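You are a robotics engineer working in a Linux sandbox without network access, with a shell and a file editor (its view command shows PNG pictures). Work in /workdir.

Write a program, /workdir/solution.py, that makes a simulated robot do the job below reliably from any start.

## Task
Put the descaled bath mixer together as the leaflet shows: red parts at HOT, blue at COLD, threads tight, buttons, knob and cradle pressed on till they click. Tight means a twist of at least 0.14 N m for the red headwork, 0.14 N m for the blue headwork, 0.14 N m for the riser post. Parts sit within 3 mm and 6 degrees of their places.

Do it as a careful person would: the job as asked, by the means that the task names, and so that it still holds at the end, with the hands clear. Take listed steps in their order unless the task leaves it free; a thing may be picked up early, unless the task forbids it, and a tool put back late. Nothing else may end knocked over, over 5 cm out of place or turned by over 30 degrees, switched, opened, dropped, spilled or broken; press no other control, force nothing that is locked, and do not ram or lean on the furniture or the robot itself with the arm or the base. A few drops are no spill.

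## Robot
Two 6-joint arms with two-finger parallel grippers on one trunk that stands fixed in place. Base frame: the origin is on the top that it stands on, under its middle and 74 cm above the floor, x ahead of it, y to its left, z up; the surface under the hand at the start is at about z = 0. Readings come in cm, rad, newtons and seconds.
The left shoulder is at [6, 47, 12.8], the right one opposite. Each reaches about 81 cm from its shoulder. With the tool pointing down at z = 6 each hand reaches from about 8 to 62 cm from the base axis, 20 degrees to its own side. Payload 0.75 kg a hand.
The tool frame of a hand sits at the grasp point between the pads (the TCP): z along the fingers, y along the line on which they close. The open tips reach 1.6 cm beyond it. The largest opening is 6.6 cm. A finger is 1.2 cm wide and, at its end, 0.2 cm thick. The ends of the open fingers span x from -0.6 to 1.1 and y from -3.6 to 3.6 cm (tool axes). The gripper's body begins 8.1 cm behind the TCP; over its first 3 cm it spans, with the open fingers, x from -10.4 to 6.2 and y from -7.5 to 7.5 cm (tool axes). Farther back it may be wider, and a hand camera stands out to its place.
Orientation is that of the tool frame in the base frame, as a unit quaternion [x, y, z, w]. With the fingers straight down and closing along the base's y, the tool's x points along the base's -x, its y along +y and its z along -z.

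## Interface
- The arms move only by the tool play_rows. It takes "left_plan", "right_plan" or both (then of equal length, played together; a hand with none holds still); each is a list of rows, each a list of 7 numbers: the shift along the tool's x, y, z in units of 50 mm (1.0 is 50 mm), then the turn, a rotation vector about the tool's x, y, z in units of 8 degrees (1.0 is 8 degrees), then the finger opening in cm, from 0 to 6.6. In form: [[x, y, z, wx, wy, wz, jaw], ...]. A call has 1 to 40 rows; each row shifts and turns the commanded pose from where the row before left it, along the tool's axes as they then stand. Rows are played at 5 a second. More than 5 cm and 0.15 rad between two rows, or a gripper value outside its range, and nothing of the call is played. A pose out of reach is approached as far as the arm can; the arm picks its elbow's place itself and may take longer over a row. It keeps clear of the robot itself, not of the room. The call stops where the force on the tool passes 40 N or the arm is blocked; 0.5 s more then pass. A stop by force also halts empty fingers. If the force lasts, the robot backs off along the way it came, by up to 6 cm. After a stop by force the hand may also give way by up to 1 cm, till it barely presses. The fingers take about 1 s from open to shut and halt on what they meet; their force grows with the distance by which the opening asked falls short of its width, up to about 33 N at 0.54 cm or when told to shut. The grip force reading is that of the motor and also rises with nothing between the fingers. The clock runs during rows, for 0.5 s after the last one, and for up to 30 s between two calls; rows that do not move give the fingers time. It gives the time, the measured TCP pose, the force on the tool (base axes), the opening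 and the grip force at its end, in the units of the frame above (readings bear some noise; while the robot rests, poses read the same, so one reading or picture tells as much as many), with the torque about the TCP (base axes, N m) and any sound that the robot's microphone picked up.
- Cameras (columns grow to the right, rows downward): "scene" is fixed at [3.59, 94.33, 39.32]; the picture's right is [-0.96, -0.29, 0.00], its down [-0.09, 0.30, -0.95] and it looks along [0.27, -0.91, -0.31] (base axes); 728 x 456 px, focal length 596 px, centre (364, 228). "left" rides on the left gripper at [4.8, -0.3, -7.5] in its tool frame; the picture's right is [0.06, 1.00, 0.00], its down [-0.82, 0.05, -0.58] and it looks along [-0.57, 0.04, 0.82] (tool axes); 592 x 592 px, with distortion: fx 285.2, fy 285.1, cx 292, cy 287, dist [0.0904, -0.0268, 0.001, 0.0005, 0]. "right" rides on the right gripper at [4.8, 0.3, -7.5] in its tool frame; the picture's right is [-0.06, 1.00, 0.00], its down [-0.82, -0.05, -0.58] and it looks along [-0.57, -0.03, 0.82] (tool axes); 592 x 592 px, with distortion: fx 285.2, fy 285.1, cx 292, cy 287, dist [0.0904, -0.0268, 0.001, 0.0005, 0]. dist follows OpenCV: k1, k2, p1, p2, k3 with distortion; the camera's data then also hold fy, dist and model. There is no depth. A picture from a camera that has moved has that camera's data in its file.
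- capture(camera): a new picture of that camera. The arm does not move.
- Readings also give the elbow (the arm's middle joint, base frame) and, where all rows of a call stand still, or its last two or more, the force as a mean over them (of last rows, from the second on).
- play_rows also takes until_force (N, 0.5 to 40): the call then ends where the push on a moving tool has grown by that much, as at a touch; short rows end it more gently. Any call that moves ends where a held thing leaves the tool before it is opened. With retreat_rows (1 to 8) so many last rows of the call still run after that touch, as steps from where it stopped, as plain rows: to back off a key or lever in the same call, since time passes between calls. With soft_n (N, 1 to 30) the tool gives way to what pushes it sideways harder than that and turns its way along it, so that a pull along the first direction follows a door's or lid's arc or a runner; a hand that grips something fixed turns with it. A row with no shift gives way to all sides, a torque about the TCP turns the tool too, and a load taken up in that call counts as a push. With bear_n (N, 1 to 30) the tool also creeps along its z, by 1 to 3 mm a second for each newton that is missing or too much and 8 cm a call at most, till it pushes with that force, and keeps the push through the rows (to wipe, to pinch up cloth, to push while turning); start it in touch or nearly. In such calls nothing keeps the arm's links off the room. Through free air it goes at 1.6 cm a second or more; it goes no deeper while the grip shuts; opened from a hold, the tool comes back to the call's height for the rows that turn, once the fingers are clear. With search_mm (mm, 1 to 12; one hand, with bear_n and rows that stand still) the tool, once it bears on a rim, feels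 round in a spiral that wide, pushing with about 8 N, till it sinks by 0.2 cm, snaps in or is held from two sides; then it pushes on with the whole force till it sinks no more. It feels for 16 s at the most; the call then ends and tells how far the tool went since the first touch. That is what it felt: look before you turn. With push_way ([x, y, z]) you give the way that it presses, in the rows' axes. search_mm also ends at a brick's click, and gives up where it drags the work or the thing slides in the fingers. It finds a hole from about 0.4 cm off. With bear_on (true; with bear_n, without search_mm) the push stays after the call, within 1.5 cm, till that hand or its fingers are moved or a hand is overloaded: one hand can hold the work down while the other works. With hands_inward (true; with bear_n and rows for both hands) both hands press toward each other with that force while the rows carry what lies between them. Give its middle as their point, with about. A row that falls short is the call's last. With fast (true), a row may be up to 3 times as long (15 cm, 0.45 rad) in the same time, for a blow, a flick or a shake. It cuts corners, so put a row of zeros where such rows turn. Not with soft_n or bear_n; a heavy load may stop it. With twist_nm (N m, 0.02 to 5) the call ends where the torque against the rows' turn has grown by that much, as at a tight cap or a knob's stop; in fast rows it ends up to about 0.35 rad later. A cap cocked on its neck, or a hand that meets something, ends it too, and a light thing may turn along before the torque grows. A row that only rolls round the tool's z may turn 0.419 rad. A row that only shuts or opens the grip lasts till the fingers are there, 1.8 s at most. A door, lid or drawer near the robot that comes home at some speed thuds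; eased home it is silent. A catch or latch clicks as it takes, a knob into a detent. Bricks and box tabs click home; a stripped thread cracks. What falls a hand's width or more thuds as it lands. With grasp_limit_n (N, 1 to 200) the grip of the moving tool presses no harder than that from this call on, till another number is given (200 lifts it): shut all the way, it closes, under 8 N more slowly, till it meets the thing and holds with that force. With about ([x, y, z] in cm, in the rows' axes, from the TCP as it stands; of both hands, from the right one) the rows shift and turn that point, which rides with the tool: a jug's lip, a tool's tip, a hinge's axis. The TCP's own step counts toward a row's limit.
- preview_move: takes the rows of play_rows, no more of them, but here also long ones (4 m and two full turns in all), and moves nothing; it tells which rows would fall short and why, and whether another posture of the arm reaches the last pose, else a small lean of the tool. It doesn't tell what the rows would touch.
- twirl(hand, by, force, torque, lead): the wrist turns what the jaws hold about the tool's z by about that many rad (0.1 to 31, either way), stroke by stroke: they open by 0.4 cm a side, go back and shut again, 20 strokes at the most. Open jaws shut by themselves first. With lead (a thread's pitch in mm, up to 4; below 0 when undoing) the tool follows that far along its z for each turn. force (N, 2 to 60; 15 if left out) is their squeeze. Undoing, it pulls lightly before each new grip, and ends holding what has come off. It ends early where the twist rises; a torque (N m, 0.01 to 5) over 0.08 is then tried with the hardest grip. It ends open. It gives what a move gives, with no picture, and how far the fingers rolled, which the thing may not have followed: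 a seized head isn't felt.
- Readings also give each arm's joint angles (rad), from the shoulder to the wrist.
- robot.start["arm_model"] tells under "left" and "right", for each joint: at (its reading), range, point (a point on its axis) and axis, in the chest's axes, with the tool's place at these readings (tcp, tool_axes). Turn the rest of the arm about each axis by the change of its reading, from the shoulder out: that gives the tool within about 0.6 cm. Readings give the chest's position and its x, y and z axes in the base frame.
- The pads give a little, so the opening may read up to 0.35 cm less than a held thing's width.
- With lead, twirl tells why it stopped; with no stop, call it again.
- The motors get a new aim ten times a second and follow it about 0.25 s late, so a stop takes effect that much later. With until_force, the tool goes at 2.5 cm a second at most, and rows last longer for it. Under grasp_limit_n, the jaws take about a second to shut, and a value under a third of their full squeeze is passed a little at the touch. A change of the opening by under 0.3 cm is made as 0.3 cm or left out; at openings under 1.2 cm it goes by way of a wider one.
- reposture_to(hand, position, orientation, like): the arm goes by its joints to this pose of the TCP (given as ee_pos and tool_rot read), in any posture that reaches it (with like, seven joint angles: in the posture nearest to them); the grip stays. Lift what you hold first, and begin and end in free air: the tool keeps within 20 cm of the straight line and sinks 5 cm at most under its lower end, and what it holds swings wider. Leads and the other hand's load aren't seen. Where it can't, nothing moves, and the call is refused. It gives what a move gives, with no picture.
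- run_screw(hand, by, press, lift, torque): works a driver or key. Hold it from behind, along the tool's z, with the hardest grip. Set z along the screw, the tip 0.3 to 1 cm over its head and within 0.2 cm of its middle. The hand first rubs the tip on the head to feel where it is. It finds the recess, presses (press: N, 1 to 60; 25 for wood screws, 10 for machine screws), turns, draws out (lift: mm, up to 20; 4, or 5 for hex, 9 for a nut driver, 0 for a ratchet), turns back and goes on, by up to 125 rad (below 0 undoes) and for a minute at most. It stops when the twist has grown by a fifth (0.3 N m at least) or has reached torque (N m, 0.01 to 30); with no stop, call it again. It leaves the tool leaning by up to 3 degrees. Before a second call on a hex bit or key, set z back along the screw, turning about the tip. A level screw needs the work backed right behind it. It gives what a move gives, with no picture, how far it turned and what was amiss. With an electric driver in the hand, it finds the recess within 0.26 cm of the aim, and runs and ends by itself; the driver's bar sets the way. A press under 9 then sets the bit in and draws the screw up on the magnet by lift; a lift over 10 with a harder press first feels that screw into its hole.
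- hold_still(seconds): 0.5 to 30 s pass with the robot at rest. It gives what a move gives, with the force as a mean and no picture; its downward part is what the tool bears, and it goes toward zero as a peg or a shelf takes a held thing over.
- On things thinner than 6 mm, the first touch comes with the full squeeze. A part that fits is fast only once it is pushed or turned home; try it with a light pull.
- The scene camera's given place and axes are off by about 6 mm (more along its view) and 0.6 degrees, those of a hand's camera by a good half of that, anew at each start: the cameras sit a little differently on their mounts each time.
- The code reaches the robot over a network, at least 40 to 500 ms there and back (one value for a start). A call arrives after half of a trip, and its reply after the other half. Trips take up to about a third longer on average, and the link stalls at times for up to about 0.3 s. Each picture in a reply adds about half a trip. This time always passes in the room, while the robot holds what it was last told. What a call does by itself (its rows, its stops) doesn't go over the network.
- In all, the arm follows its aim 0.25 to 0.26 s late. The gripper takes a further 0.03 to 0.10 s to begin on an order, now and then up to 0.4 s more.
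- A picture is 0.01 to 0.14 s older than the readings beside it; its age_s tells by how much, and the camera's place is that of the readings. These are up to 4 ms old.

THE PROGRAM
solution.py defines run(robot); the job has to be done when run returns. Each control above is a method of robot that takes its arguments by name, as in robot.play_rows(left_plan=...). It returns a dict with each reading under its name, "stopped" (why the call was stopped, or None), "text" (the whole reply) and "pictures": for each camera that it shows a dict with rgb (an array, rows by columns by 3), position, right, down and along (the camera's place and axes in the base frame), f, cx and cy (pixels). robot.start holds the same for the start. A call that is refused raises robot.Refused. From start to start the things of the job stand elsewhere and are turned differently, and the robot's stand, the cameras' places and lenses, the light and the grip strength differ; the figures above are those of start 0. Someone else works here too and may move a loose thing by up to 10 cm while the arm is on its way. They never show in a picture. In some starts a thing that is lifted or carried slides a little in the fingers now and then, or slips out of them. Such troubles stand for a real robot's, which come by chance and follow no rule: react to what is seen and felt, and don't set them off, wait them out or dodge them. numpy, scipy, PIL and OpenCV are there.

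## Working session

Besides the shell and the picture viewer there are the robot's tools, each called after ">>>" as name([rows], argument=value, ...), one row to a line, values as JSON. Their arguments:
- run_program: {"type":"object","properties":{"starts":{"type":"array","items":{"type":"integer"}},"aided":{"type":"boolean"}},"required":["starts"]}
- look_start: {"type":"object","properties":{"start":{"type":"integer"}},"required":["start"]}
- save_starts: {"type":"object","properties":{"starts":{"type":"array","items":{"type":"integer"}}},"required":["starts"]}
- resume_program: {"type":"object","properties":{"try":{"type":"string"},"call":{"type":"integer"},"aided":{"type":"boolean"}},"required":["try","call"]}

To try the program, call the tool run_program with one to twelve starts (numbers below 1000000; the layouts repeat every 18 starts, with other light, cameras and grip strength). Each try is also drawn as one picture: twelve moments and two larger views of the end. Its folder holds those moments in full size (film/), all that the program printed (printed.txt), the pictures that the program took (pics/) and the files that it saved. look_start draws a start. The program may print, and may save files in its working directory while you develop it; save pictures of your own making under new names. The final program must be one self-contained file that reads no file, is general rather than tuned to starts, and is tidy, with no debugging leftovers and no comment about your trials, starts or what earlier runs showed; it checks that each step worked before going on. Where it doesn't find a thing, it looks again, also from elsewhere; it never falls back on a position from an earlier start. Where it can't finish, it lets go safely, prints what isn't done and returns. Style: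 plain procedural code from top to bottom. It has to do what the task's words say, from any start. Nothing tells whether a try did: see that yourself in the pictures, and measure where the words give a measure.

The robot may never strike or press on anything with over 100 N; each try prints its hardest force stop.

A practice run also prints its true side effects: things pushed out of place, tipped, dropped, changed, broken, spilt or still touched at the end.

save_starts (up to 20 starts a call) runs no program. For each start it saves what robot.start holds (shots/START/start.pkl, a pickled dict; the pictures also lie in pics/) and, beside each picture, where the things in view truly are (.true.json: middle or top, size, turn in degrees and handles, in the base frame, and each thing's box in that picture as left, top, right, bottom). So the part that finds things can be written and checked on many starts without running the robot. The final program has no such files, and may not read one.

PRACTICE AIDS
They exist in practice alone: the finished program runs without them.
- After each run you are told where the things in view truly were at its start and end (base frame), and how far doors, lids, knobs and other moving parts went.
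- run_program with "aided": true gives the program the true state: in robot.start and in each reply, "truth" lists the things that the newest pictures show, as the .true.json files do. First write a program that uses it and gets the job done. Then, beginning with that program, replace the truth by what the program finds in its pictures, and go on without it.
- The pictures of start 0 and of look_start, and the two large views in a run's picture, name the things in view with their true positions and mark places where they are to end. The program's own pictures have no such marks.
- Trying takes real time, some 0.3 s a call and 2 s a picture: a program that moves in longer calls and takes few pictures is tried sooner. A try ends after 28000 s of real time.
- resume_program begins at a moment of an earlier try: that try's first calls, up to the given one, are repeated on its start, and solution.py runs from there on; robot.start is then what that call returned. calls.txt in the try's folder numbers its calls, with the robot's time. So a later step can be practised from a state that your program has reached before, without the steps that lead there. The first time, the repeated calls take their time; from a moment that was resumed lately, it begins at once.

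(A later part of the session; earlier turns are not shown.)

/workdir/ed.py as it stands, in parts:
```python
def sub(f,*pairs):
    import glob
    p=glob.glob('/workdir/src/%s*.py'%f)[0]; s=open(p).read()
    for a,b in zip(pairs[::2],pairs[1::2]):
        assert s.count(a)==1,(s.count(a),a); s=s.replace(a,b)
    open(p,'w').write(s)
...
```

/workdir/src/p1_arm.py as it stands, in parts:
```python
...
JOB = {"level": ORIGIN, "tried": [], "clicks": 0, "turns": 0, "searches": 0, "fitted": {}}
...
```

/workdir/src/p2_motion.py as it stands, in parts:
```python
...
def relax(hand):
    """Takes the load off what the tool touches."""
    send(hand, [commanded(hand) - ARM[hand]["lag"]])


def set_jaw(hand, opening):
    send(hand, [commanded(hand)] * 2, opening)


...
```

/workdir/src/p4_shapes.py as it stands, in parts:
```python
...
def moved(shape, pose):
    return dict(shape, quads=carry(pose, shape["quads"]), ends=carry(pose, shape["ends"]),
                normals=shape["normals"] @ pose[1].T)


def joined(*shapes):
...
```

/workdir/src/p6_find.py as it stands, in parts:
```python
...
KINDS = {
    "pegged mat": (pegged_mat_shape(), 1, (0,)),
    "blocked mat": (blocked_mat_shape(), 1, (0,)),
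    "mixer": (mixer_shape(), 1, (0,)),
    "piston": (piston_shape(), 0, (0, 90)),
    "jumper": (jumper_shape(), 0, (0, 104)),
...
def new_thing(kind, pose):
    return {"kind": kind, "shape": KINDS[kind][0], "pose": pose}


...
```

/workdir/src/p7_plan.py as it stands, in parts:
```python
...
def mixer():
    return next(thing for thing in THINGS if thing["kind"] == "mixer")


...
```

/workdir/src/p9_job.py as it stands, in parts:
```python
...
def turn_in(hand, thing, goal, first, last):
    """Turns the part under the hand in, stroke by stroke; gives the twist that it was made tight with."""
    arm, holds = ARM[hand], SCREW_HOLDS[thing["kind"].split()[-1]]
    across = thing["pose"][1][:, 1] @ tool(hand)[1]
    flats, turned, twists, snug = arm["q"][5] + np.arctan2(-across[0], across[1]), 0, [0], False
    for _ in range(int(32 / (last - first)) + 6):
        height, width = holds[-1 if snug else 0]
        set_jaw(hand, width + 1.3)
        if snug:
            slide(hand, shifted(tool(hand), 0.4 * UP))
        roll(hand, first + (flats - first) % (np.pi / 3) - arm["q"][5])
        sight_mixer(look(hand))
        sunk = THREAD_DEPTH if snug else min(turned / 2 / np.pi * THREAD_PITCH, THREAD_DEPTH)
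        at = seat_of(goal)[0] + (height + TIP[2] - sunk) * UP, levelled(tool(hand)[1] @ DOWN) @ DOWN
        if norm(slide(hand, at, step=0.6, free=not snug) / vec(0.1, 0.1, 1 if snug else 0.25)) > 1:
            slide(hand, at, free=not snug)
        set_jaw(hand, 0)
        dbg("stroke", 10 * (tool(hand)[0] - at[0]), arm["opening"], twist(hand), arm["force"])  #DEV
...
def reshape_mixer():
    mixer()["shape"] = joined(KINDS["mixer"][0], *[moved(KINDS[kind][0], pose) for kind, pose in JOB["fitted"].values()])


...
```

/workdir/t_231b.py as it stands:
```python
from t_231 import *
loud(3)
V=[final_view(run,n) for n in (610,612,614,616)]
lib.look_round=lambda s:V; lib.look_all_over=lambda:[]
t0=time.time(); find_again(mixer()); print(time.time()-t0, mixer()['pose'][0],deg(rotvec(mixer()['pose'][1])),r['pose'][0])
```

```bash
cd /workdir && cat src/p7_plan.py
```

```text
# ---------------------------------------------------------------- planning
# A grip is the pose of the tool in the frame of the part that it holds.
# A goal is a place on the mixer or a pose on the table.

PAD = vec(0.25, 0, 0.8)
TIP = vec(0.33, 0, 1.6)
BACK_OFF = vec(-1.5, 0, -2.5)

# The ways to hold each part: a point between the pads, the part's axis there, its width, the tool's turns round
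# that axis (first, step), the least and the most that the tool may lean to it, and how much less good that hold is.
HOLDS = {
    "piston": [(z * UP, UP, 1.6, (0, 15), (0, 110), 0) for z in (2.5, 2.9)],
    "jumper": [(z * UP, UP, 0.6, (0, 15), (0, 130), 0) for z in (2.0, 2.6)]
    + [(0.3 * UP, UP, 1.8, (0, 15), (40, 130), 0.5), (vec(-0.1, 0, 1.4), EYE[1], 3.1, (166, 180), (70, 110), 3)],
    "headwork": [(1.5 * UP, UP, 2.8, (0, 30), (0, 110), 0), (1.8 * UP, UP, 2.8, (0, 30), (0, 110), 0),
                 (3.1 * UP, UP, 1.84, (0, 15), (0, 90), 1), (4.4 * UP, UP, 0.8, (0, 15), (0, 110), 2)],
    "shroud": [(1.3 * UP, UP, 4.0, (0, 15), (0, 180), 0)],
    "handle": [(1.5 * UP, UP, 2.2, (45, 90), (0, 20), 0)]
    + [(rot_z(k * np.pi / 2) @ vec(1.9, 0, 1.2), rot_z(k * np.pi / 2)[:, 0], 0.9, (90 * k % 180, 180), (30, 150), 5)
       for k in range(4)],
    "knob": [(1.4 * UP, UP, 2.1, (0, 15), (0, 180), 0)],
    "button": [(z * UP, UP, 2.1, (0, 15), (0, 180), 0) for z in (0.8, 1.1)],
    "riser": [(z * UP, UP, 1.4, (0, 15), (0, 110), 0) for z in (4.4, 6.0)],
    "cradle": [(1.3 * UP, UP, 1.8, (0, 180), (0, 40), 0), (0.8 * UP, UP, 1.8, (0, 30), (50, 180), 1.5)],
    "handset": [(vec(-0.8, 0, 0), EYE[0], 2.2, (0, 10), (50, 130), 0)]}


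def box_points(low, high, step):
    axes = [np.linspace(a, b, int((b - a) / step + 0.99) + 1) for a, b in zip(low, high)]
    return np.stack(np.meshgrid(*axes), -1).reshape(-1, 3)


FINGER = np.vstack([box_points((np.interp(back, (-1.6, 7), (-0.16, -3.2)), np.interp(back, (-1.6, 7), (0, 0.8)), -back),
                               (np.interp(back, (-1.6, 7), (0.83, 2.9)), np.interp(back, (-1.6, 4.4), (0.15, 2.7)), -back),
                               1.3 + 0.3 * back)
                    for back in (-1.6, -1.2, -0.7, -0.1, 0.7, 1.7, 3, 4.4, 6.5)])
PALM = np.vstack([box_points((-4, -7.5, -8.1), (3, 7.5, -8.1), 1.4), box_points((-4, -7.5, -11), (3, 7.5, -11), 3),
                  box_points((-11.5, -2.2, -8.3), (-5.5, 2.2, -8.3), 1.5), box_points((-11.5, -2.2, -13.5), (-5.5, 2.2, -11), 3),
                  box_points((4, -1, -10), (6.2, 1, -7.3), 1.4), box_points((-3.5, -3.5, -23), (3.5, 3.5, -15), 4)])


def cheapest(options):
    return min(options, key=lambda option: option["cost"], default={"cost": np.inf})


def mixer():
    return next(thing for thing in THINGS if thing["kind"] == "mixer")


def all_but(thing):
    return [other for other in THINGS if other is not thing]


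def seat_of(goal, spin=0.0):
    if "pose" in goal:
        return goal["pose"][0], goal["pose"][1] @ rot_z(spin)
    return carry(mixer()["pose"], goal["place"]), levelled(mixer()["pose"][1]) @ rot_z(spin)


def spins_of(kind, goal):
    """The turns about its own axis in which a part may be brought to a goal."""
    count = 24 if goal.get("how") == "screw" else KINDS[kind][1] or 24
    return np.linspace(0, 2 * np.pi, count, endpoint=False)


@lru_cache
def hand_points(opening):
    """Points on the hand, and the distance that each should keep."""
    points = np.vstack([on_finger(FINGER, -1, opening), on_finger(FINGER, 1, opening), PALM])
    return points, np.interp(-points[:, 2], (-1.6, 0, 8), (0.5, 0.6, 2.0))


def laden_points(hand, opening):
    """Points on the hand and on what it holds, and the distance that each should keep."""
    arm, (points, margins) = ARM[hand], hand_points(opening)
    load = carry(inverse(arm["grip"]), arm["held"]["shape"]["centres"][::12]) if arm["held"] else np.zeros((0, 3))
    return np.vstack([points, load]), np.r_[margins, np.full(len(load), 0.6)]


def backed_off(pose, distance):
    """A tool pose moved as nearly upward as it can be without a finger coming nearer to what lies between them."""
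    return shifted(pose, distance * unit(UP - pose[1][:, 1] * pose[1][2, 1]))


def room(poses, points, margins, tree):
    """For each pose, the least share of its margin that a point keeps from the things and the ground."""
    placed = np.array([carry(pose, points) for pose in poses])
    height = placed[..., 2] - ground_height(placed, 0.2)
    distance = tree.query(placed, distance_upper_bound=np.max(margins))[0]
    return np.minimum((np.minimum(distance, 0.35 + np.minimum(height, 3 * height)) / margins).min(1), 1)


def crowding(poses, opening, tree):
    """The cost of how near the hand comes to things at these poses."""
    share = room(poses, *hand_points(opening), tree).min()
    return 6 * (1 - share) + 20 * max(0, 0.55 - share) if share > 0.3 else np.inf


def body_room(hand, q):
    """How far the hand keeps from the robot's mast and from the upper link and the foot of its own arm."""
    shoulder, points = ARM[hand]["shoulder"], carry(forward(hand, q), hand_points(5.0)[0])
    rods = np.array([6 * UP, vec(-15, 0, 39), 30 * (rot_z(q[0]) @ rot_y(q[1]))[:, 2]])
    offsets = points[:, None] - np.array([0 * UP, 6 * UP, shoulder])
    shares = np.clip((offsets * rods).sum(-1) / (rods ** 2).sum(-1), 0, 1)
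    from_foot = np.maximum(norm((points - shoulder)[:, :2]) - 11.2, points[:, 2] - 8.6)
    return min((norm(offsets - shares[..., None] * rods) - vec(4.2, 2.5, 5)).min(), from_foot.min())


def strain(hand, pose):
    """How awkward a tool pose is for the arm; infinite where it cannot be held."""
    arm, q = ARM[hand], joints_for(hand, pose)
    if q is None:
        return np.inf
    bend = q[2] - np.arctan2(arm["upper"][0], arm["upper"][2])
    spare = np.r_[q - arm["low"], arm["high"] - q, q[4] - 0.25, bend - 0.25].min()
    apart = body_room(hand, q) if spare > 0.06 else 0
    if apart < 0.6:
        return np.inf
    stretch = 3 * max(0, 0.7 - bend) + 12 * max(0, 0.55 - bend) + 2 * max(0, 0.7 - q[4])
    return 0.02 / spare + stretch + 0.03 * abs(q[[3, 5]]).sum() + max(0, 2.5 - apart)


def effort(hand, poses):
    """The cost of working at the first of these tool poses by way of the others; what was tried before costs more."""
    position, R = poses[0]
    again = sum(norm(position - at[0]) < 2.5 and np.trace(R.T @ at[1]) > 2.7 for at in JOB["tried"])
    return max(strain(hand, pose) for pose in poses) + 0.8 * angle(R[:, 2], -UP) + 1.5 * again


def grips_of(kind):
    """Yields each grip of a part, with its cost and a key that is the same for grips that differ only by their turn."""
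    for number, (point, axis, width, (first, step), (least, most), cost) in enumerate(HOLDS[kind.split()[-1]]):
        leans = [lean for lean in range(-170, 190, 10) if least <= abs(lean) <= most]
        for shallow, lean, turn in product((0, 0.35), leans, range(first, 360, step)):
            R = swing(UP, axis) @ rot_z(np.radians(turn)) @ rot_y(np.radians(lean)) @ DOWN
            yield {"grip": (point - R @ (PAD + shallow * UP), R), "point": point, "axis": axis, "width": width,
                   "key": (number, shallow, lean), "cost": cost + 3 * shallow}


def alike_poses(thing):
    """The thing's pose, with a round one's y axis level; a piston also the other way round."""
    position, R = thing["pose"]
    if KINDS[thing["kind"]][1] == 0:
        R = rot_z(np.arctan2(R[1, 2], R[0, 2])) @ rot_y(angle(R[:, 2], UP))
    if thing["kind"] == "piston":
        return [(position, R), chain((position, R), (3.2 * UP, rot_y(np.pi)))]
    return [(position, R)]


def pick_options(thing, things):
    """All ways to take a thing where it lies among these things, the best first."""
    tree, options = solid(things), []
    for pose, option in product(alike_poses(thing), grips_of(thing["kind"])):
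        at = chain(pose, option["grip"])
        if at[1][2, 2] > -0.6 or abs(at[1][2, 1]) > 0.72:
            continue
        close, hover = [at, backed_off(at, 1.5)], backed_off(at, 5)
        efforts = {hand: effort(hand, [at, hover]) for hand in HANDS if strain(hand, at) < np.inf}
        if not efforts:
            continue
        cost, spare = crowding(close, option["width"] + 1.5, tree), 1.5
        if cost > 2:
            cost, spare = min((cost, spare), (1.5 + crowding(close, option["width"] + 0.9, tree), 0.9))
        if cost < np.inf:
            cost = max(cost, crowding([hover], OPEN, tree)) + option["cost"] + 1.5 * abs(at[1][2, 1])
            options += [dict(option, cost=cost + efforts[hand], hand=hand, at=at, spare=spare) for hand in efforts]
    return sorted([option for option in options if option["cost"] < np.inf], key=lambda option: option["cost"])


def release_height(goal, spin, grip, width):
    """How far above its seat a part has to be let go, for the fingers to stay over the ground or the mouth of a bore."""
    if goal["how"] not in ("drop", "lay"):
        return 0.0
    points = hand_points(width)[0]
    tips = carry(grip, points[points[:, 2] > -1]) @ seat_of(goal, spin)[1][2]
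    return max(goal["mouth"] + 0.4 - tips.min(), 0)


def put_cost(option, goal, spin, tree, limit=np.inf):
    at = chain(seat_of(goal, spin), option["grip"])
    if carry(at, -10 * UP)[2] < 4 or at[1][2, 2] > 0.4 or abs(at[1][2, 1]) > 0.8:
        return np.inf
    release = release_height(goal, spin, option["grip"], option["width"])
    poses = [shifted(at, release * UP), shifted(at, (goal["clear"] + 0.9) * UP)]
    cost = effort(option["hand"], poses) + release if release < max(goal["mouth"] - 0.4, goal.get("fall", 0.5)) else np.inf
    if cost >= limit:
        return np.inf
    return cost + max(crowding(poses, option["width"] + 1.0, tree), crowding([backed_off(at, 3.5)], OPEN, tree))


def direct_plan(thing, goal, options, limit=np.inf):
    """The best of these ways to hold a thing for bringing it to a goal, with the spin that it has there."""
    tree, spins, known, best = solid(all_but(thing)), spins_of(thing["kind"], goal), set(), {"cost": np.inf}
    for option in options:
        if option["cost"] < limit and (len(spins) <= 6 or (option["hand"], option["key"]) not in known):
            known.add((option["hand"], option["key"]))
            for spin in spins:
                cost = option["cost"] + put_cost(option, goal, spin, tree, limit - option["cost"])
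                if cost < limit:
                    best, limit = dict(option, cost=cost, goal=goal, spin=spin), cost
    return best


def free_spots(thing):
    """Level places with room round them, first those that both hands reach."""
    grid = np.mgrid[14:44:2, -40:41:2, 0:1].reshape(3, -1).T * 1.0
    reach = min(norm(thing["shape"]["centres"][:, :2]).max() + 2.5, 11)
    flat = ground_height(grid, reach - 1.5) == ground_height(grid, 1.5 - reach)
    grid[:, 2] = ground_height(grid)
    others = solid(all_but(thing))
    clear = np.min([others.query(grid + z * UP)[0] for z in (1, 4, 7)], 0)
    far = np.max([norm(grid - ARM[hand]["shoulder"]) for hand in HANDS], 0) - 1.5 * np.minimum(clear, 7)
    spots = []
    for k in np.argsort(far):
        if flat[k] and clear[k] > reach and grid[k, 2] < BOARD_TOP and all(norm(grid[k] - spot) > 7 for spot in spots):
            spots.append(grid[k])
    return spots


def tipping_tilt(shape):
    """The tilt, in degrees, up to which a shape that is let go falls back onto its foot."""
    foot = shape["centres"][shape["centres"][:, 2] < 0.1]
    return np.degrees(np.arctan2(np.ptp(foot[:, 1]) / 2, abs(np.average(shape["centres"][:, 2], weights=shape["areas"]))))


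def relay_plan(thing, goal, options, fall=0.5):
    """A way to set a thing down so that it can then be brought to its goal, or at least lies more upright or more freely."""
    (shape, repeats, rests), best = KINDS[thing["kind"]], {"cost": np.inf}
    ways = [(0, 0)] + [(tilt, 0) for tilt in (15, 30) if repeats == 0 and tilt < 0.75 * tipping_tilt(shape)]
    ways += [(tilt, tilt) for tilt in rests if 70 < tilt < 110][:1]
    ways += [(tilt, None) for tilt in (25, 50, 70, 80, 110, np.degrees(angle(thing["pose"][1][:, 2], UP)))]
    for (tilt, rest), spot in product(ways, free_spots(thing)[:6]):
        if best["cost"] < (32 if rest is None else 7 + rest / 10):
            break
        for yaw in np.arange(0, 6.2 / (1 if tilt else repeats or 8), np.pi / 4):
            turns = [rot_z(yaw) @ rot_x(np.radians(degrees or 0)) for degrees in (tilt, rest)]
            laid, lying = [(spot + resting_origin(shape, R) + 1.2 * (rest is None and tilt > 60) * UP, R) for R in turns]
            halt = {"pose": laid, "how": "lay", "clear": 0.3 + (fall > 1), "mouth": spot[2] - laid[0][2] - 0.1, "fall": fall}
            first = direct_plan(thing, halt, options, best["cost"] - 1)
            if first["cost"] < best["cost"] - 1:
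                there, then = dict(thing, pose=lying), 0 if goal is None else 20
                if goal and rest is not None:
                    then = min(then, direct_plan(thing, goal, pick_options(there, all_but(thing) + [there]))["cost"])
                best = cheapest([best, dict(first, cost=first["cost"] + then + 1)])
    return best


def best_plan(thing, goal, options):
    plan = direct_plan(thing, goal, options) if goal else {"cost": np.inf}
    return cheapest([plan, relay_plan(thing, goal, options)]) if plan["cost"] > 5 and options else plan


def second_plans(hand, goal):
    """Yields plans for a part in the hand whose first plan has failed, in the order in which they are wanted."""
    arm = ARM[hand]
    thing, options = arm["held"], [dict(arm["plan"], grip=arm["grip"], cost=0)]
    back = {"pose": thing["pose"], "how": "lay", "clear": 1.5, "mouth": -np.inf}
    if arm["misses"] > 1:
        yield direct_plan(thing, back, options) if thing["kind"] == "handset" else relay_plan(thing, goal, options)
    yield best_plan(thing, goal, options)
    if thing["kind"] != "handset":
        yield relay_plan(thing, goal, options, 2.0)
    yield direct_plan(thing, back, options)


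def clearing_plan(thing, goal):
    """A way to move a loose neighbour that keeps the hand from a thing."""
    loose = [other for other in all_but(thing) if other["kind"].split()[-1] in HOLDS]
    apart = [cKDTree(points_of(other)).query(points_of(thing))[0].min() for other in loose]
    for other in [loose[k] for k in np.argsort(apart)[:3] if apart[k] < 8]:
        if best_plan(thing, goal, pick_options(thing, all_but(other)))["cost"] < 12:
            plan = best_plan(other, None, pick_options(other, THINGS))
            if plan["cost"] < 8:
                return dict(plan, thing=other)
    return {"cost": np.inf}


def shoving_plan(thing):
    """A way for the shut fingertips to push a thing along the ground, toward where it can be taken."""
    others, points, middle, options = all_but(thing), points_of(thing), middle_of(thing), []
    tree, whole, spots = solid(others), solid(THINGS), np.array(free_spots(thing) or [middle])
    for heading, distance in product(np.arange(12) * np.pi / 6, (2.5, 5)):
        ahead, aside = rot_z(heading).T[:2]
        swept = points + np.arange(0.5, distance + 0.1, 0.5)[:, None, None] * ahead
        if tree.query(swept, distance_upper_bound=1)[0].min() < 0.2 or (swept[..., 2] < ground_height(swept) - 0.4).any():
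            continue
        there = dict(thing, pose=shifted(thing["pose"], distance * ahead))
        then = min(cheapest(pick_options(there, others + [there]))["cost"], 15) + norm(spots - middle_of(there)).min() / 2
        tip = middle + (((points - middle) @ ahead)[abs((points - middle) @ aside) < 0.8].min() - 0.8) * ahead
        tip[2] = min(middle[2] - 0.3, ground_height(middle) + 0.7)
        for yaw, lean in product(np.arange(12) * np.pi / 6, (EYE, rot_x(0.5), rot_x(-0.5), rot_y(0.5), rot_y(-0.5))):
            R = rot_z(yaw) @ lean @ DOWN
            path = [(tip - R @ TIP + share * (distance + 0.4) * ahead, R) for share in np.linspace(0, 1, 6)]
            cost = then + max(crowding(path, 0, tree), crowding([backed_off(path[0], up) for up in (1.5, 3, 5)], 0, whole))
            options += [{"cost": cost + effort(hand, [path[0], path[-1], backed_off(path[0], 5)]), "hand": hand, "path": path}
                        for hand in HANDS if cost < np.inf]
    return cheapest(options)


def plan_fetch(things, goal):
    """Which thing to take up next and how, on the way to having one of these at the goal."""
    options = [pick_options(thing, THINGS) for thing in things]
    plan = cheapest(dict(direct_plan(thing, goal, ways), thing=thing) for thing, ways in zip(things, options))
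    if plan["cost"] > 5:
        plan = cheapest(dict(best_plan(thing, goal, ways), thing=thing) for thing, ways in zip(things, options))
    if plan["cost"] > 13:
        plan = cheapest([plan] + [clearing_plan(thing, goal) for thing in things])
    return plan


def lifted(hand, q, steps):
    """Joint readings with the hand raised by some steps: from the shoulder, or up and outward where it is near that."""
    pose = forward(hand, q)
    out = (pose[0] - ARM[hand]["shoulder"]) * vec(1, 1, 0)
    moved_out = solve(hand, shifted(pose, steps * 2.5 * (UP + unit(out)))) if norm(out) < 28 else None
    return q - vec(0, 0.08 * steps, 0, 0, 0, 0) if moved_out is None or abs(moved_out - q).max() > 1.2 else moved_out


def travel(hand, pose, jaw=None):
    """Takes the tool to a pose, lifting the arm as far as the way needs."""
    arm, start, goal = ARM[hand], ARM[hand]["q"], joints_for(hand, pose)
    if goal is None:
        raise Setback("a pose is out of reach")
    points, margins = laden_points(hand, arm["opening"] if jaw is None else jaw)
    tree, ends, best = solid(all_but(arm["held"])), (tool(hand), pose), {"cost": np.inf}
    for up, down in sorted(product(range(7), range(7)), key=sum):
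        corners = [start, lifted(hand, start, up), lifted(hand, goal, down), goal]
        legs = [joint_line(hand, a, b) for a, b in zip(corners, corners[1:])]
        path = np.array([start] + sum(legs, []))
        path = np.vstack([path[1:-1], (path[1:] + path[:-1]) / 2])
        poses = [true_tool(hand, q, arm["play"]) for q in path]
        away = np.array([min(norm(on[0] - end[0]) + 3 * norm(norm(on[1] - end[1])) for end in ends) for on in poses])
        share = room(poses, points, margins + np.minimum(0.3 * away, 1.5)[:, None], tree)[away > 1]
        share = min(share.min(initial=1), min(body_room(hand, q) / min(1 + far, 3) for q, far in zip(path, away)))
        best = cheapest([best, {"cost": 0.03 * (up + down) + 4 * (1 - share), "legs": legs}])
        if best["cost"] <= 0.03 * (up + down + 1):
            break
    dbg("travel", hand, best["cost"], level=1 if best["cost"] > 1.5 else 2)  #DEV
    follow(hand, sum([leg + leg[-1:] for leg in best["legs"] if abs(leg[-1] - start).max() > 1e-6], []) or [goal], jaw)


def park(hand):
    """Takes a hand to its own side, out of the other's way."""
    pose = vec(22, 46 * np.sign(ARM[hand]["shoulder"][1]), 24), DOWN
    if abs(joints_for(hand, pose) - ARM[hand]["q"]).max() < 0.2:
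        return
    if THINGS:
        travel(hand, pose)
    else:
        follow(hand, joint_line(hand, ARM[hand]["q"], joints_for(hand, pose)))


def work_with(hand):
    park(HANDS[1 - HANDS.index(hand)])
```

```bash
cd /workdir && cat src/p5_fit.py
```

```text
# ---------------------------------------------------------------- fitting shapes to pictures

FINGER_EDGES = (((0.83, 0.15, 1.6), (1.57, 1.66, -2.0), 14), ((-0.16, 0, 1.6), (-2.31, 0.58, -4.5), 20),
                ((0.83, 0, 1.6), (-0.16, 0, 1.6), 6))
FINGER_HULLS = (((0.83, 0, 1.6), (-0.16, 0, 1.6), (0.83, 0.15, 1.6), (2.1, 0.57, -4.4), (2.1, 2.66, -4.4),
                 (-3.2, 0.8, -7), (-3.2, 2.7, -7)),
                ((2.1, 0.57, -4.4), (2.1, 2.7, -4.4), (3.1, 0.7, -5.3), (3.1, 2.7, -5.3), (2.8, 0.7, -7.5), (2.8, 2.9, -7.5),
                 (-3.2, 0.8, -7), (-3.2, 2.9, -7), (-3.2, 0.3, -8.1), (-3.2, 2.9, -8.1)))


def on_finger(points, side, opening):
    return (np.array(points, float) + vec(0, opening / 2, 0)) * vec(1, side, 1)


def clear_pixels(view):
    """Where the picture shows the room, not the hand's own fingers."""
    if "clear" not in view:
        hidden = np.uint8(~ARM[view["hand"]]["inside"])
        for hull in FINGER_HULLS:
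            for side in (-1, 1):
                pixels = project(view, local(camera_mount(view["hand"]), on_finger(hull, side, view["jaw"])))[0]
                cv2.fillConvexPoly(hidden, cv2.convexHull(np.int32(pixels.round())), 1)
        view["clear"] = cv2.dilate(hidden, np.ones((5, 5), np.uint8)) == 0
    return view["clear"]


def pick(image, pixels):
    """The image's values at these pixels; zero outside it."""
    x, y = np.moveaxis(np.int32(pixels + 0.5), -1, 0)
    inside = (x >= 0) & (y >= 0) & (x < image.shape[1]) & (y < image.shape[0])
    values = image[y * inside, x * inside]
    values[~inside] = 0
    return values


def draw(view, shape, pose):
    """For each pixel, one more than the number of the quad seen there; and which quads face the camera."""
    seen = chain(inverse(view["camera"]), pose)
    pixels, depth = project(view, carry(seen, shape["quads"]))
    sightlines = shape["centres"] - inverse(seen)[0]
    front = (sightlines * shape["normals"]).sum(1) < 0
    order = np.flatnonzero(front & (shape["stuff"] != WOOD) & (shape["stuff"] != MAT) & (depth.min(1) > 1))
    order = order[np.argsort(-depth[order].mean(1))]
    image = np.zeros(view["rgb"].shape[:2], np.uint16)
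    for number, corners in zip(order.tolist(), np.int32(pixels[order] * 16)):
        cv2.fillConvexPoly(image, corners, number + 1, shift=4)
    return image, front, np.r_[1e3, depth.mean(1)]


def behind(view, things):
    """The view, with the depth from which on these things hide others."""
    depth = np.full(view["rgb"].shape[:2], 1e3, np.float32)
    for thing in things:
        image, _, depths = draw(view, thing["shape"], thing["pose"])
        depth = np.minimum(depth, np.float32(depths)[image])
    return dict(view, depth=depth)


def outline_points(view, shape, pose):
    """The shape's visible edges, but for creases in glare: their numbers, middles in the picture, normals and lengths."""
    image, front, depths = draw(view, shape, pose)
    one, two = front[shape["sides"]].T
    edges = np.flatnonzero((one != two) | (shape["crisp"] & one))
    ends, depth = project(view, local(view["camera"], carry(pose, shape["ends"][edges])))
    middle, way = ends.mean(1), ends[:, 1] - ends[:, 0]
    across = unit(way[:, ::-1] * vec(1, -1))
    cover = np.max([depths[pick(image, middle + k * across)] for k in (-1, 0, 1)], 0)
    if "depth" in view:
        cover = np.minimum(cover, pick(view["depth"], middle))
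    good = (depth.min(1) > 2) & (depth.mean(1) < cover + 0.3) & (norm(way) > 0.7)
    glared = (one & two & np.equal(*shape["stuff"][shape["sides"]].T))[edges]
    for k in (-2, 2):
        good &= pick(clear_pixels(view), middle + k * across)
        glared &= pick(view["rgb"], middle + k * across).min(1) > 225
    good &= ~glared
    return edges[good], middle[good], across[good], norm(way)[good]


def edge_peaks(rgb, middles, across, reach):
    """Searches across each edge; gives the offsets of the steps in colour there, and how clear they are."""
    offsets = np.arange(-reach - 1, reach + 1.1, 0.5)
    beside = across[:, ::-1] * vec(1, -1)
    lines = [middles[:, None] + offsets[:, None] * across[:, None] + k * beside[:, None] for k in (-1.5, 0, 1.5)]
    lines = [cv2.remap(rgb, np.float32(line), None, cv2.INTER_CUBIC).astype(np.float32) for line in lines]
    mean = cv2.blur(sum(lines) / 3, (3, 1))
    step = norm(mean[:, 2:] - mean[:, :-2]) - norm(lines[2] - lines[0])[:, 1:-1] / 6
    step /= 5 + 0.06 * mean[:, 1:-1].mean(2)
    left, mid, right = step[:, :-2], step[:, 1:-1], step[:, 2:]
    clear = np.where((mid > left) & (mid >= right) & (mid > 0), mid ** 2 / (1 + mid ** 2), 0)
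    where = offsets[2:-2] + 0.25 * (right - left) / np.maximum(2 * mid - left - right, 1e-6)
    best = np.argsort(-clear, 1)[:, :3 + int(reach / 2)]
    return np.take_along_axis(where, best, 1), np.take_along_axis(clear, best, 1)


def pixel_slopes(view, points, across):
    """How fast points move across their edges in the picture as they move in the base frame."""
    p = local(view["camera"], points)
    slopes = np.c_[across, -(across * p[:, :2]).sum(1) / p[:, 2]] / p[:, 2:]
    return ARM[view["hand"]]["f"] * slopes @ view["camera"][1].T


def weigh_peaks(where, clear, expected, width):
    """For each edge: how far its peaks lie from where it is expected, and how much to trust that."""
    miss = where - expected[:, None]
    share = clear * np.exp(-0.5 * (miss / width[:, None]) ** 2)
    total = share.sum(1)
    return (share * miss).sum(1) / (total + 1e-9), total / (total + 0.25)


def fit(shape, pose, views, spread, reaches=(0.3, 0.12), prior=None, shake=0.04):
    """Moves a shape onto the edges in the pictures.

    spread is how far (shift, turn) it may well lie from the prior pose, reaches how far each pass searches,
    shake how far each picture may be off by itself, besides a doubt about the distance that it tells.
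    Gives the pose and the share of its edges that were found.
    """
    prior = pose if prior is None else prior
    firmness = np.diag(np.array(spread, float) ** -2) if np.ndim(spread) == 1 else np.linalg.inv(spread)
    for reach in reaches:
        found = []
        for view in views:
            edges, middles, across, lengths = outline_points(view, shape, pose)
            if len(edges) < 8:
                continue
            points = carry(pose, shape["ends"][edges].mean(1))
            slopes = pixel_slopes(view, points, across)
            scale = norm(slopes)
            peaks = edge_peaks(view["rgb"], middles, across, int(np.clip(1.6 * reach * np.median(scale), 3, 30)))
            ray = 0.6 * (points.mean(0) - view["camera"][0]) / norm(middles.std(0))
            found.append((np.c_[slopes, np.cross(points - pose[0], slopes)], scale, np.minimum(lengths, 8) / 8, *peaks,
                          np.linalg.inv(shake ** 2 * EYE + np.outer(ray, ray))))
        if not found:
            return pose, 0.0
        step, own = np.zeros(6), np.zeros((len(found), 3))
        for shrink in np.geomspace(0.7, 0.25, 7):
            H, g, hit, keep = firmness.copy(), firmness @ (gap(prior, pose) - step), 0, []
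            for (J, scale, size, where, clear, steadiness), shift in zip(found, own):
                width = np.maximum(shrink * reach * scale, 0.7)
                miss, trust = weigh_peaks(where, clear, J @ step + J[:, :3] @ shift, width)
                weighted = J.T * size * trust / (0.5 * width.mean()) ** 2
                Hv, gv = weighted @ J, weighted @ (miss + J[:, :3] @ shift)
                give = np.linalg.inv(Hv[:3, :3] + steadiness)
                H += Hv - Hv[:, :3] @ give @ Hv[:3]
                g += gv - Hv[:, :3] @ give @ gv[:3]
                hit += size @ trust
                keep.append((give, Hv[:3], gv[:3]))
            change = np.linalg.solve(H, g)
            step += change
            own = [give @ (gv - Hv @ change) for give, Hv, gv in keep]
        pose = nudged(pose, step)
    return pose, hit / sum(item[2].sum() for item in found)


def sight_fingers(hand, views):
    """Finds where the camera sits on its hand from the outline of the open fingers."""
    arm = ARM[hand]
    rgb = np.maximum(np.median([view["rgb"] for view in views], 0), 60).astype(np.uint8)
    ends = np.vstack([np.stack([line[1:-2], line[2:-1]], 1) for line in (np.linspace(a, b, n + 3) for a, b, n in FINGER_EDGES)])
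    ends = np.vstack([on_finger(ends, side, views[0]["jaw"]) for side in (-1, 1)])
    value, firmness = arm["cal"][18:], np.diag(CAL_SPREAD[18:] ** -2)
    for reach in (20, 10, 5, 3):
        view = {"hand": hand, "camera": nudged(arm["mount"], value)}
        pixels = project(view, local(view["camera"], ends))[0]
        across = unit((pixels[:, 1] - pixels[:, 0])[:, ::-1] * vec(1, -1))
        where, clear = edge_peaks(rgb, pixels.mean(1), across, reach)
        clear *= (clear > 0.6) & pick(arm["inside"], pixels.mean(1))[:, None]
        slopes = -pixel_slopes(view, ends.mean(1), across)
        J, step = np.c_[slopes, np.cross(ends.mean(1) - view["camera"][0], slopes)], np.zeros(6)
        for width in np.geomspace(0.6 * reach, 0.25 * reach, 4):
            miss, trust = weigh_peaks(where, clear, J @ step, np.full(len(J), width))
            H = J.T * trust @ J / (0.7 * width) ** 2
            step += np.linalg.solve(H + firmness, J.T @ (trust * miss) / (0.7 * width) ** 2 - firmness @ (value + step))
        value = value + step
    if trust.mean() > 0.35:
        arm["mount_seen"] = value, H + firmness
    dbg("fingers", hand, value[:3], np.degrees(value[3:]), trust.mean())  #DEV
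```

```bash
cd /workdir && cat t_231.py; sed -n 575,620p runs/026_start231/calls.txt | cut -c1-260
```

```text
from lib import *
import lib
run='026_start231'; load_final(run); loud()
for t in THINGS: print(t['kind'],middle_of(t),end='; ')
JOB['fitted']={tuple(g['place']):(g['kind'],(g['place']-THREAD_DEPTH*(g['how']=='screw')*UP,EYE)) for g in STEPS[:14]}; reshape_mixer()
THINGS[:]=[t for t in THINGS if t['kind'] not in [g['kind'] for g in STEPS[:14]]]
r=[t for t in THINGS if t['kind']=='riser'][0]; r['pose']=seat_of(STEPS[14]); ims=[]
if __name__=='__main__':
  for n in (581,588,596):
    v=final_view(run,n,2.7); sight_mixer(v); m=mixer()['pose']; print(n,m[0],deg(rotvec(m[1])),'tool in mixer',local(m,true_tool('right',v['q'],v['play'])[0]),true_tool('right',v['q'],v['play'])[1][:,2])
  v=final_view(run,604,2.7); sh=joined(mixer()['shape'],moved(KINDS['riser'][0],(8.4*UP,EYE)))
  res=[]
  for k in range(60):
    g=nudged((vec(38.8,-5.2,0),rot_z(rad(-69))),np.random.randn(6)*vec(.7,.7,.3,.03,.03,.06)); res.append(fit(sh,g,[v],[2,2,2,.2,.2,.2],(1.2,.6,.3,.15,.08)))
  res.sort(key=lambda r:-r[1])
  for m,e in res[:4]: print(e,m[0],deg(rotvec(m[1])),m[1][:,2],'tool in mixer',local(m,true_tool('right',v['q'],v['play'])[0]))
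  cv2.imwrite('v/a.png',overlay(v,sh,res[0][0],800))
575 1323.6 s play_rows
576 1324.1 s capture
577 1329.3 s play_rows
578 1329.7 s capture
579 1333.2 s play_rows
580 1333.6 s capture
581 1338.1 s play_rows
582 1338.5 s capture
583 1342.9 s play_rows
584 1343.3 s capture
585 1348.5 s play_rows
586 1351.8 s play_rows
587 1352.2 s capture
588 1357.2 s play_rows
589 1357.7 s capture
590 1362.8 s play_rows
591 1363.2 s capture
592 1367.3 s play_rows
593 1367.7 s capture
594 1372.7 s play_rows
595 1373.1 s capture
596 1378.3 s play_rows
597 1378.7 s capture
598 1382.1 s play_rows
599 1382.5 s capture
600 1387.0 s play_rows
601 1387.4 s capture
602 1391.8 s play_rows
603 1392.2 s capture
604 1426.9 s play_rows
605 1427.3 s capture
606 1431.1 s play_rows
607 1431.5 s capture
608 1434.9 s play_rows
609 1435.3 s capture
610 1439.0 s play_rows
611 1439.4 s capture
612 1475.7 s play_rows
613 1479.2 s play_rows
614 1479.6 s capture
615 1484.5 s play_rows
616 1484.9 s capture
617 1490.1 s play_rows
618 1490.5 s capture
619 1494.7 s play_rows
620 1495.0 s capture
```

```bash
cd /workdir && ls runs | tr '\n' ' '; echo; grep -h "stroke\|rolled" runs/025_start216/printed.txt | tail -24 | cut -c1-200; cat t_fall.py | head -60
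```

```text
002_start1 003_start0 004_start0 005_start0 005_start11 005_start2 006_start1 006_start14 007_start0 007_start1 007_start11 007_start2 007_start3 007_start5 007_start7 007_start9 008_start0 008_start1 008_start2 008_start3 009_start0 009_start11 009_start2 009_start3 009_start5 009_start9 010_start10 010_start12 010_start13 010_start4 010_start6 010_start8 011_start0 011_start1 011_start2 011_start4 012_start18 012_start21 012_start26 012_start33 012_start35 012_start50 017_start180 017_start181 017_start182 017_start183 017_start184 017_start185 017_start186 017_start187 017_start188 017_start189 017_start190 017_start191 018_start1021 018_start192 018_start193 018_start194 018_start195 018_start196 018_start197 018_start200 018_start2031 018_start204 018_start206 018_start3040 019_start206 020_start206 021_start206 022_start216 022_start217 022_start218 022_start219 022_start220 022_start221 022_start222 022_start223 022_start224 022_start225 022_start226 022_start227 023_start222 024_start222 025_start218 026_start228 026_start229 026_start230 026_start231 026_start232 026_start233 026_start234 026_start235 026_start236 026_start237 026_start238 026_start239 
"""planner chain for dropped parts: t_fall.py N kind:tilt ..."""
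from lib import *
RUNS=[f.split('/')[1] for f in sorted(glob.glob('runs/01[68]*/dbg.txt'))]
def rest_of(shape,R):
    c=np.average(shape['centres'],0,shape['areas']); P=shape['quads'].reshape(-1,3)-c; h=lambda R:-(P@R[2]).min()
    for step in (0.05,0.01):
        while True:
            N=min([rot(step*np.r_[w,0])@R for w in circle(24)],key=h)
            if h(N)>=h(R)-1e-4: break
            R=N
    return R
def state_for(run,kind):
    L=open(f'runs/{run}/dbg.txt').read().splitlines(); l=[x for x in L if '] PLAN '+kind in x]
    return load_snap(run,int(l[0].split()[0][1:])) if l else None
def lay(t,p,R):
    R=rest_of(t['shape'],R); p=p*vec(1,1,0); t['pose']=(p+ground_height(p)*UP+resting_origin(t['shape'],R),R); set_on_ground(t)
if __name__=='__main__':
 for spec in sys.argv[2:]:
  kind,tilt=spec.split(':'); kind=kind.replace('_',' '); rng=np.random.default_rng(1)
  for i in range(int(sys.argv[1])):
    run=RUNS[rng.integers(len(RUNS))]; goal=state_for(run,kind)
    if not goal: continue
    JOB['tried']=[]; t=[t for t in THINGS if t['kind']==kind][0]; tr=solid(all_but(t)); a=middle_of(t); b=seat_of(goal)[0]
    while True:
        p=a+(b-a)*rng.random()+np.r_[rng.uniform(-12,8),rng.uniform(-8,8),0]; lay(t,p,rot_z(rng.uniform(0,6.28))@rot_x(rad(float(tilt)))); P=points_of(t)
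        if tr.query(P)[0].min()>0.5 and (P[:,2]-ground_height(P)).min()>-0.05: break
    out=[]; t0=time.process_time(); m=middle_of(t).round(); d=tr.query(P)[0].min()
    for it in range(6):
        p=plan_fetch([t],goal); txt='t%d %.1f'%(deg(angle(t['pose'][1][:,2],UP)),p['cost'])
        if p['cost']==np.inf:
            sp=shoving_plan(t)
            if sp['cost']<np.inf:
                d_=sp['path'][-1][0]-sp['path'][0][0]; JOB['tried'].append(sp['path'][0]); out.append('shove %.1f %s'%(sp['cost'],d_[:2].round(1))); lay(t,middle_of(t)+d_*(1-0.4/norm(d_)),t['pose'][1]); continue
        if p['cost']==np.inf or 'place' in p['goal']: out.append(txt); break
        x=p['thing']; s=seat_of(p['goal'],p['spin']); out.append(txt+' %s%s>%d'%(x['kind']*(x is not t),p['key'],round(deg(angle(s[1][:,2],UP))))); lay(x,middle_of(dict(x,pose=s)),s[1])
    print(kind,run[9:],m,'d%.1f'%d,' | '.join(out),'%.0fs'%(time.process_time()-t0),'' if p['cost']<np.inf and 'place' in p['goal'] else 'FAIL',flush=True)grep: runs/025_start216/printed.txt: No such file or directory
```

```bash
cd /workdir && grep -h "stroke\|rolled\|SCREW\|twist\|stopped" runs/022_start216/dbg.txt | tail -42 | cut -c1-220; grep -h "stroke\|rolled\|SCREW\|twist\|stopped" runs/022_start225/dbg.txt | tail -20 | cut -c1-220
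```

```text
[139 334s] SCREW left 0.533 [-2.62  2.88]
[148 357s] stroke [-0.53  0.02 -0.95] 2.54 -0.0301 [ 4.1 -5.1  0.4]
[150 362s] rolled True 4.82 [-0.38  0.39 -2.52] 2.54 0.0232 [-0.6 -1.2 -0.7]
[156 372s] stroke [0.25 0.08 1.99] 2.54 -0.0464 [-0.9  1.4 -1.2]
[158 378s] rolled True 5.23 [ 0.7  -0.14  0.49] 2.54 0.0159 [-0.5  0.6  2.5]
[164 388s] stroke [-0.49  0.34  0.85] 2.51 -0.00966 [ 3.8 -5.   0.6]
[166 393s] rolled True 5.22 [-2.42 -0.76 -0.92] 2.51 0.0587 [-3.7  2.2  2.7]
[171 402s] stroke [-0.01  0.44  0.02] 2.51 0.0285 [-3.8  2.6 -1.1]
[173 411s] stopped stopped in row 39 (left hand): the torque grew by the amount asked; the commanded pose is now the measured one
[173 411s] rolled False 3.33 [-0.63 -4.76 -0.61] 2.51 -0.203 [ 1.7 -1.2 -1.5]
[182 421s] twist 1.22 2.51 [22, 23, 25, 26, 31, 27, 30, 42, 52] [-0.7  0.3  2.5]
[208 473s] SCREW right 0.955 [-2.62  2.88]
[217 498s] stroke [-0.36 -0.31 -1.69] 2.54 -0.0506 [-1.2 -2.2 -0.9]
[219 504s] rolled True 5.46 [ 0.1  -0.74 -3.31] 2.54 0.029 [-2.  -4.  -0.5]
[224 513s] stroke [-0.01 -0.15  1.21] 2.54 -0.0494 [ 1.9  3.2 -0.4]
[226 518s] rolled True 5.23 [ 0.23 -0.41 -0.23] 2.54 0.0431 [4.4 4.8 0.6]
[232 528s] stroke [-0.54 -0.14 -2.12] 2.54 0.0317 [-3.3 -3.   0.5]
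[234 534s] rolled True 5.23 [-0.29 -0.6  -3.75] 2.54 0.045 [-3.2 -5.3  1.1]
[240 544s] stroke [-0.18 -0.11  0.91] 2.54 0.0229 [4.1 5.4 1.1]
[242 552s] stopped stopped in row 31 (right hand): the torque grew by the amount asked; the commanded pose is now the measured one
[242 552s] rolled False 2.69 [ 0.22 -0.14 -0.15] 2.54 -0.197 [0.3 1.8 2.3]
[251 562s] twist 0.567 2.54 [21, 22, 21, 24, 26, 28, 25, 44, 52] [ 1.3 -0.5 -0.4]
[473 966s] SCREW left 1.06 [-2.62  2.88]
[482 986s] stroke [-1.31  0.07  1.01] 1.3 0.0192 [ 4.2 -3.3  2. ]
[484 992s] rolled True 5.32 [-0.93  0.1  -0.75] 1.3 0.0583 [ 3.8 -5.  -8.7]
[490 1002s] stroke [0.49 0.34 0.78] 1.3 -0.038 [-4.9  6.   2.5]
[492 1008s] rolled True 5.22 [-0.43  0.07 -1.01] 1.3 0.0416 [-3.5  4.9  1.9]
[498 1018s] stroke [-0.27 -0.65  2.57] 1.3 -0.0134 [-0.3 -1.4 -0.6]
[500 1024s] rolled True 5.23 [-0.41  0.79  1.43] 1.3 0.0703 [  1.8  -5.5 -10. ]
[506 1033s] stroke [ 0.23 -0.5   1.15] 1.32 0.0427 [-2.1  3.3  7.1]
[508 1042s] stopped stopped in row 34 (left hand): the torque grew by the amount asked; the commanded pose is now the measured one
[508 1042s] rolled False 2.88 [ 0.02 -0.95  0.4 ] 1.3 -0.138 [ 1.7 -3.7  3.2]
[515 1052s] stroke [-0.16 -1.47  1.45] 3.48 -0.137 [ 4.5 -4.2 15.6]
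[517 1055s] stopped stopped in row 3 (left hand): the torque grew by the amount asked; the commanded pose is now the measured one
[517 1055s] rolled False 0.0669 [-0.07 -2.3   1.47] 3.46 -0.264 [-1.8  6.   3.6]
[531 1070s] twist -2.12 3.4 [22, 22, 20, 18, 22, 25, 25, 23, 29, 27, 24, 32, 39, 42] [-4.2  4.9 -0.8]
[200 450s] stroke [ 1.1  -0.06  1.82] 2.54 -0.0174 [3.2 3.7 0.1]
[202 456s] rolled True 5.23 [0.34 0.95 0.19] 2.54 0.0445 [-0.4  0.6  3.5]
[207 466s] stroke [0.1  0.06 0.54] 2.54 0.0207 [5.  5.  0.8]
[209 475s] stopped stopped in row 35 (right hand): the torque grew by the amount asked; the commanded pose is now the measured one
[209 475s] rolled False 2.97 [ 0.11 -0.2  -0.48] 2.54 -0.18 [0.5 1.7 3.6]
[220 489s] twist 0.925 2.55 [16, 21, 24, 26, 25, 27, 27, 28, 27, 46, 51] [ 0.2 -0.3  1.3]
[515 1079s] SCREW left 0.965 [-2.62  2.88]
[524 1104s] stroke [0.58 0.23 0.35] 1.3 0.0428 [ 5.  -7.6  1.5]
[526 1110s] rolled True 4.46 [ 0.51  0.26 -0.34] 1.29 0.0691 [ 1.8 -4.5 -4.7]
[532 1122s] stroke [0.52 0.25 0.1 ] 1.29 0.0199 [-3.1  5.9 -0.1]
[534 1128s] rolled True 5.24 [ 0.58  0.4  -1.37] 1.29 0.0304 [-1.1  1.8 -0.3]
[539 1138s] stroke [-0.   -0.62  0.54] 1.3 0.00989 [ 6.3 -9.2  1.6]
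[541 1144s] rolled True 5.23 [ 0.71 -0.11 -0.36] 1.29 0.0603 [ 3.8 -5.5 -2.7]
[546 1155s] stroke [ 0.26 -0.08  1.51] 1.29 -0.0212 [-3.6  5.1  0.3]
[549 1167s] stopped stopped in row 5 (left hand): the torque grew by the amount asked; the commanded pose is now the measured one
[549 1167s] rolled False 3.86 [0.83 0.36 0.31] 1.29 -0.0607 [ 1.6 -1.7  1.2]
[556 1179s] stroke [-0.08  0.02  1.6 ] 3.48 -0.00564 [ 2.7 -4.3  3.8]
[558 1181s] stopped stopped in row 2 (left hand): the torque grew by the amount asked; the commanded pose is now the measured one
[558 1181s] rolled False 0.028 [-0.21  0.09  1.61] 3.48 -0.225 [ 1.  -3.   7.9]
[573 1200s] twist -1.16 3.41 [20, 22, 26, 27, 29, 27, 33, 28, 8, 15, 11, 22, 30, 38, 41] [ 0.8 -1.4  0.5]
```

```bash
cd /workdir && cat ed.py; grep -n "^JOB" -A3 src/p1_arm.py; cat > e1.py <<'EOF'
from ed import *
sub('p9','''        height, width = holds[-1 if snug else 0]
        set_jaw(hand, width + 1.3)
''','''        height, width = holds[-1 if snug else 0]
        relax(hand)
        set_jaw(hand, width + 1.3)
''')
sub('p6','''    return {"kind": kind, "shape": KINDS[kind][0], "pose": pose}
''','''    return {"kind": kind, "shape": JOB["built"] if kind == "mixer" and JOB["fitted"] else KINDS[kind][0], "pose": pose}
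''')
sub('p9','''    mixer()["shape"] = joined(KINDS["mixer"][0], *[moved(KINDS[kind][0], pose) for kind, pose in JOB["fitted"].values()])
''','''    parts = [moved(KINDS[kind][0], pose) for kind, pose in JOB["fitted"].values()]
    JOB["built"] = mixer()["shape"] = joined(KINDS["mixer"][0], *parts)
''')
EOF
python3 e1.py; head -20 lib.py; python3 t_231b.py > o.txt 2>&1; tail -30 o.txt | cut -c1-200
```

```text
def sub(f,*pairs):
    import glob
    p=glob.glob('/workdir/src/%s*.py'%f)[0]; s=open(p).read()
    for a,b in zip(pairs[::2],pairs[1::2]):
        assert s.count(a)==1,(s.count(a),a); s=s.replace(a,b)
    open(p,'w').write(s)
def fun(f,name,new):
    """replace a whole top-level function"""
    import glob,re
    p=glob.glob('/workdir/src/%s*.py'%f)[0]; s=open(p).read()
    a=s.index('def %s('%name); m=re.search(r'\n\n\n',s[a:]); b=a+m.start()+1 if m else len(s)
    s=s[:a]+new.lstrip('\n')+s[b:] if new else s[:a]+s[b+2:]
    open(p,'w').write(s)
21:JOB = {"level": ORIGIN, "tried": [], "clicks": 0, "turns": 0, "searches": 0, "fitted": {}}
22-
23-
24-class Setback(Exception):
"""dev: load the src modules into one namespace, plus helpers for old recordings"""
import os
os.environ.setdefault('OMP_NUM_THREADS','1'); os.environ.setdefault('OPENBLAS_NUM_THREADS','1')
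import glob,pickle,sys,time
def dbg(*a,**k): pass
for _f in sorted(glob.glob('/workdir/src/p*.py')): exec(compile(open(_f).read(),_f,'exec'))
np.set_printoptions(precision=2,suppress=True,linewidth=170); cv2.setNumThreads(1)
from mont import mont
deg=np.degrees; rad=np.radians
if 'clear_pixels' not in globals():
    def clear_pixels(v):
        m=ARM[v['hand']]['inside'].astype(np.uint8)
        cv2.fillPoly(m,[np.array([[0,235],[205,205],[205,250],[60,592],[0,592]]),np.array([[592,235],[378,205],[378,250],[510,592],[592,592]])],0); return m>0
def load_old(run):
    st=pickle.load(open(f'/workdir/shots/{run.split("start")[1]}/start.pkl','rb')); read_arm_model(st)
    for h in HANDS: read_camera(h,st); ARM[h].pop('mount_seen',None)
    V=[]; prev={}
    for d in pickle.load(open(f'/workdir/runs/{run}/log.pkl','rb')):
        h=d['h']
        if d['kind']=='play':
guess mixer [40.88 -5.57  7.31] 0.00152 [0.2  0.01 4.  ] False
guess mixer [40.88 -5.57  7.31] 0.00152 [0.2  0.01 4.  ] False
guess mixer [37.85 11.87  6.44] 0.00148 [0.2  0.01 3.  ] False
guess mixer [37.85 11.87  6.44] 0.00148 [0.2  0.01 3.  ] False
guess mixer [33.9  -3.51  7.31] 0.00144 [0.15 0.01 4.  ] False
guess mixer [33.9  -3.51  7.31] 0.00144 [0.15 0.01 4.  ] False
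guess mixer [35.09 10.38  7.15] 0.00138 [0.16 0.01 4.  ] False
guess mixer [35.09 10.38  7.15] 0.00138 [0.16 0.01 4.  ] False
guess mixer [35.41 -2.88  7.33] 0.00132 [0.15 0.01 4.  ] False
guess mixer [39.88 -0.01  7.62] 0.00132 [0.18 0.01 4.  ] False
guess mixer [39.88 -0.01  7.62] 0.00132 [0.18 0.01 4.  ] False
guess mixer [ 34.86 -10.04   7.15] 0.0012 [0.19 0.01 4.  ] False
guess mixer [32.95  2.46  7.8 ] 0.00118 [0.19 0.01 4.  ] True
guess mixer [37.17 11.42  6.74] 0.0011 [0.18 0.01 3.  ] False
guess mixer [37.17 11.42  6.74] 0.0011 [0.18 0.01 3.  ] False
guess mixer [37.59  8.42  7.18] 0.00084 [0.19 0.   4.  ] False
guess mixer [33.84  5.45  7.85] 0.000835 [0.16 0.01 4.  ] False
guess mixer [38.05  5.05  7.37] 0.00081 [0.19 0.   4.  ] True
guess mixer [34.5   8.27  7.34] 0.00076 [0.18 0.   4.  ] False
guess mixer [34.5   8.27  7.34] 0.00076 [0.18 0.   4.  ] False
guess mixer [35.54  0.52  7.11] 0.000677 [0.18 0.   4.  ] False
guess mixer [35.54  0.52  7.11] 0.000677 [0.18 0.   4.  ] False
guess mixer [35.68  5.02  7.33] 0.000667 [0.18 0.   4.  ] True
guess mixer [32.71  0.88  7.45] 0.000665 [0.16 0.   4.  ] False
guess mixer [35.62  6.7   7.18] 0.00056 [0.16 0.   4.  ] False
guess mixer [34.8  -0.62  7.22] 0.000525 [0.16 0.   4.  ] False
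guess mixer [32.76 -8.38  7.16] 0.0005 [0.16 0.   4.  ] False
guess mixer [35.02  1.53  7.3 ] 0.000484 [0.2 0.  4. ] False
FOUND mixer [36.26 -3.45  7.63] 1.15 0.00112
274.65333819389343 [37.81 -3.56  0.  ] [  0.     0.   -96.02] [37.7  -3.7   8.93]
```

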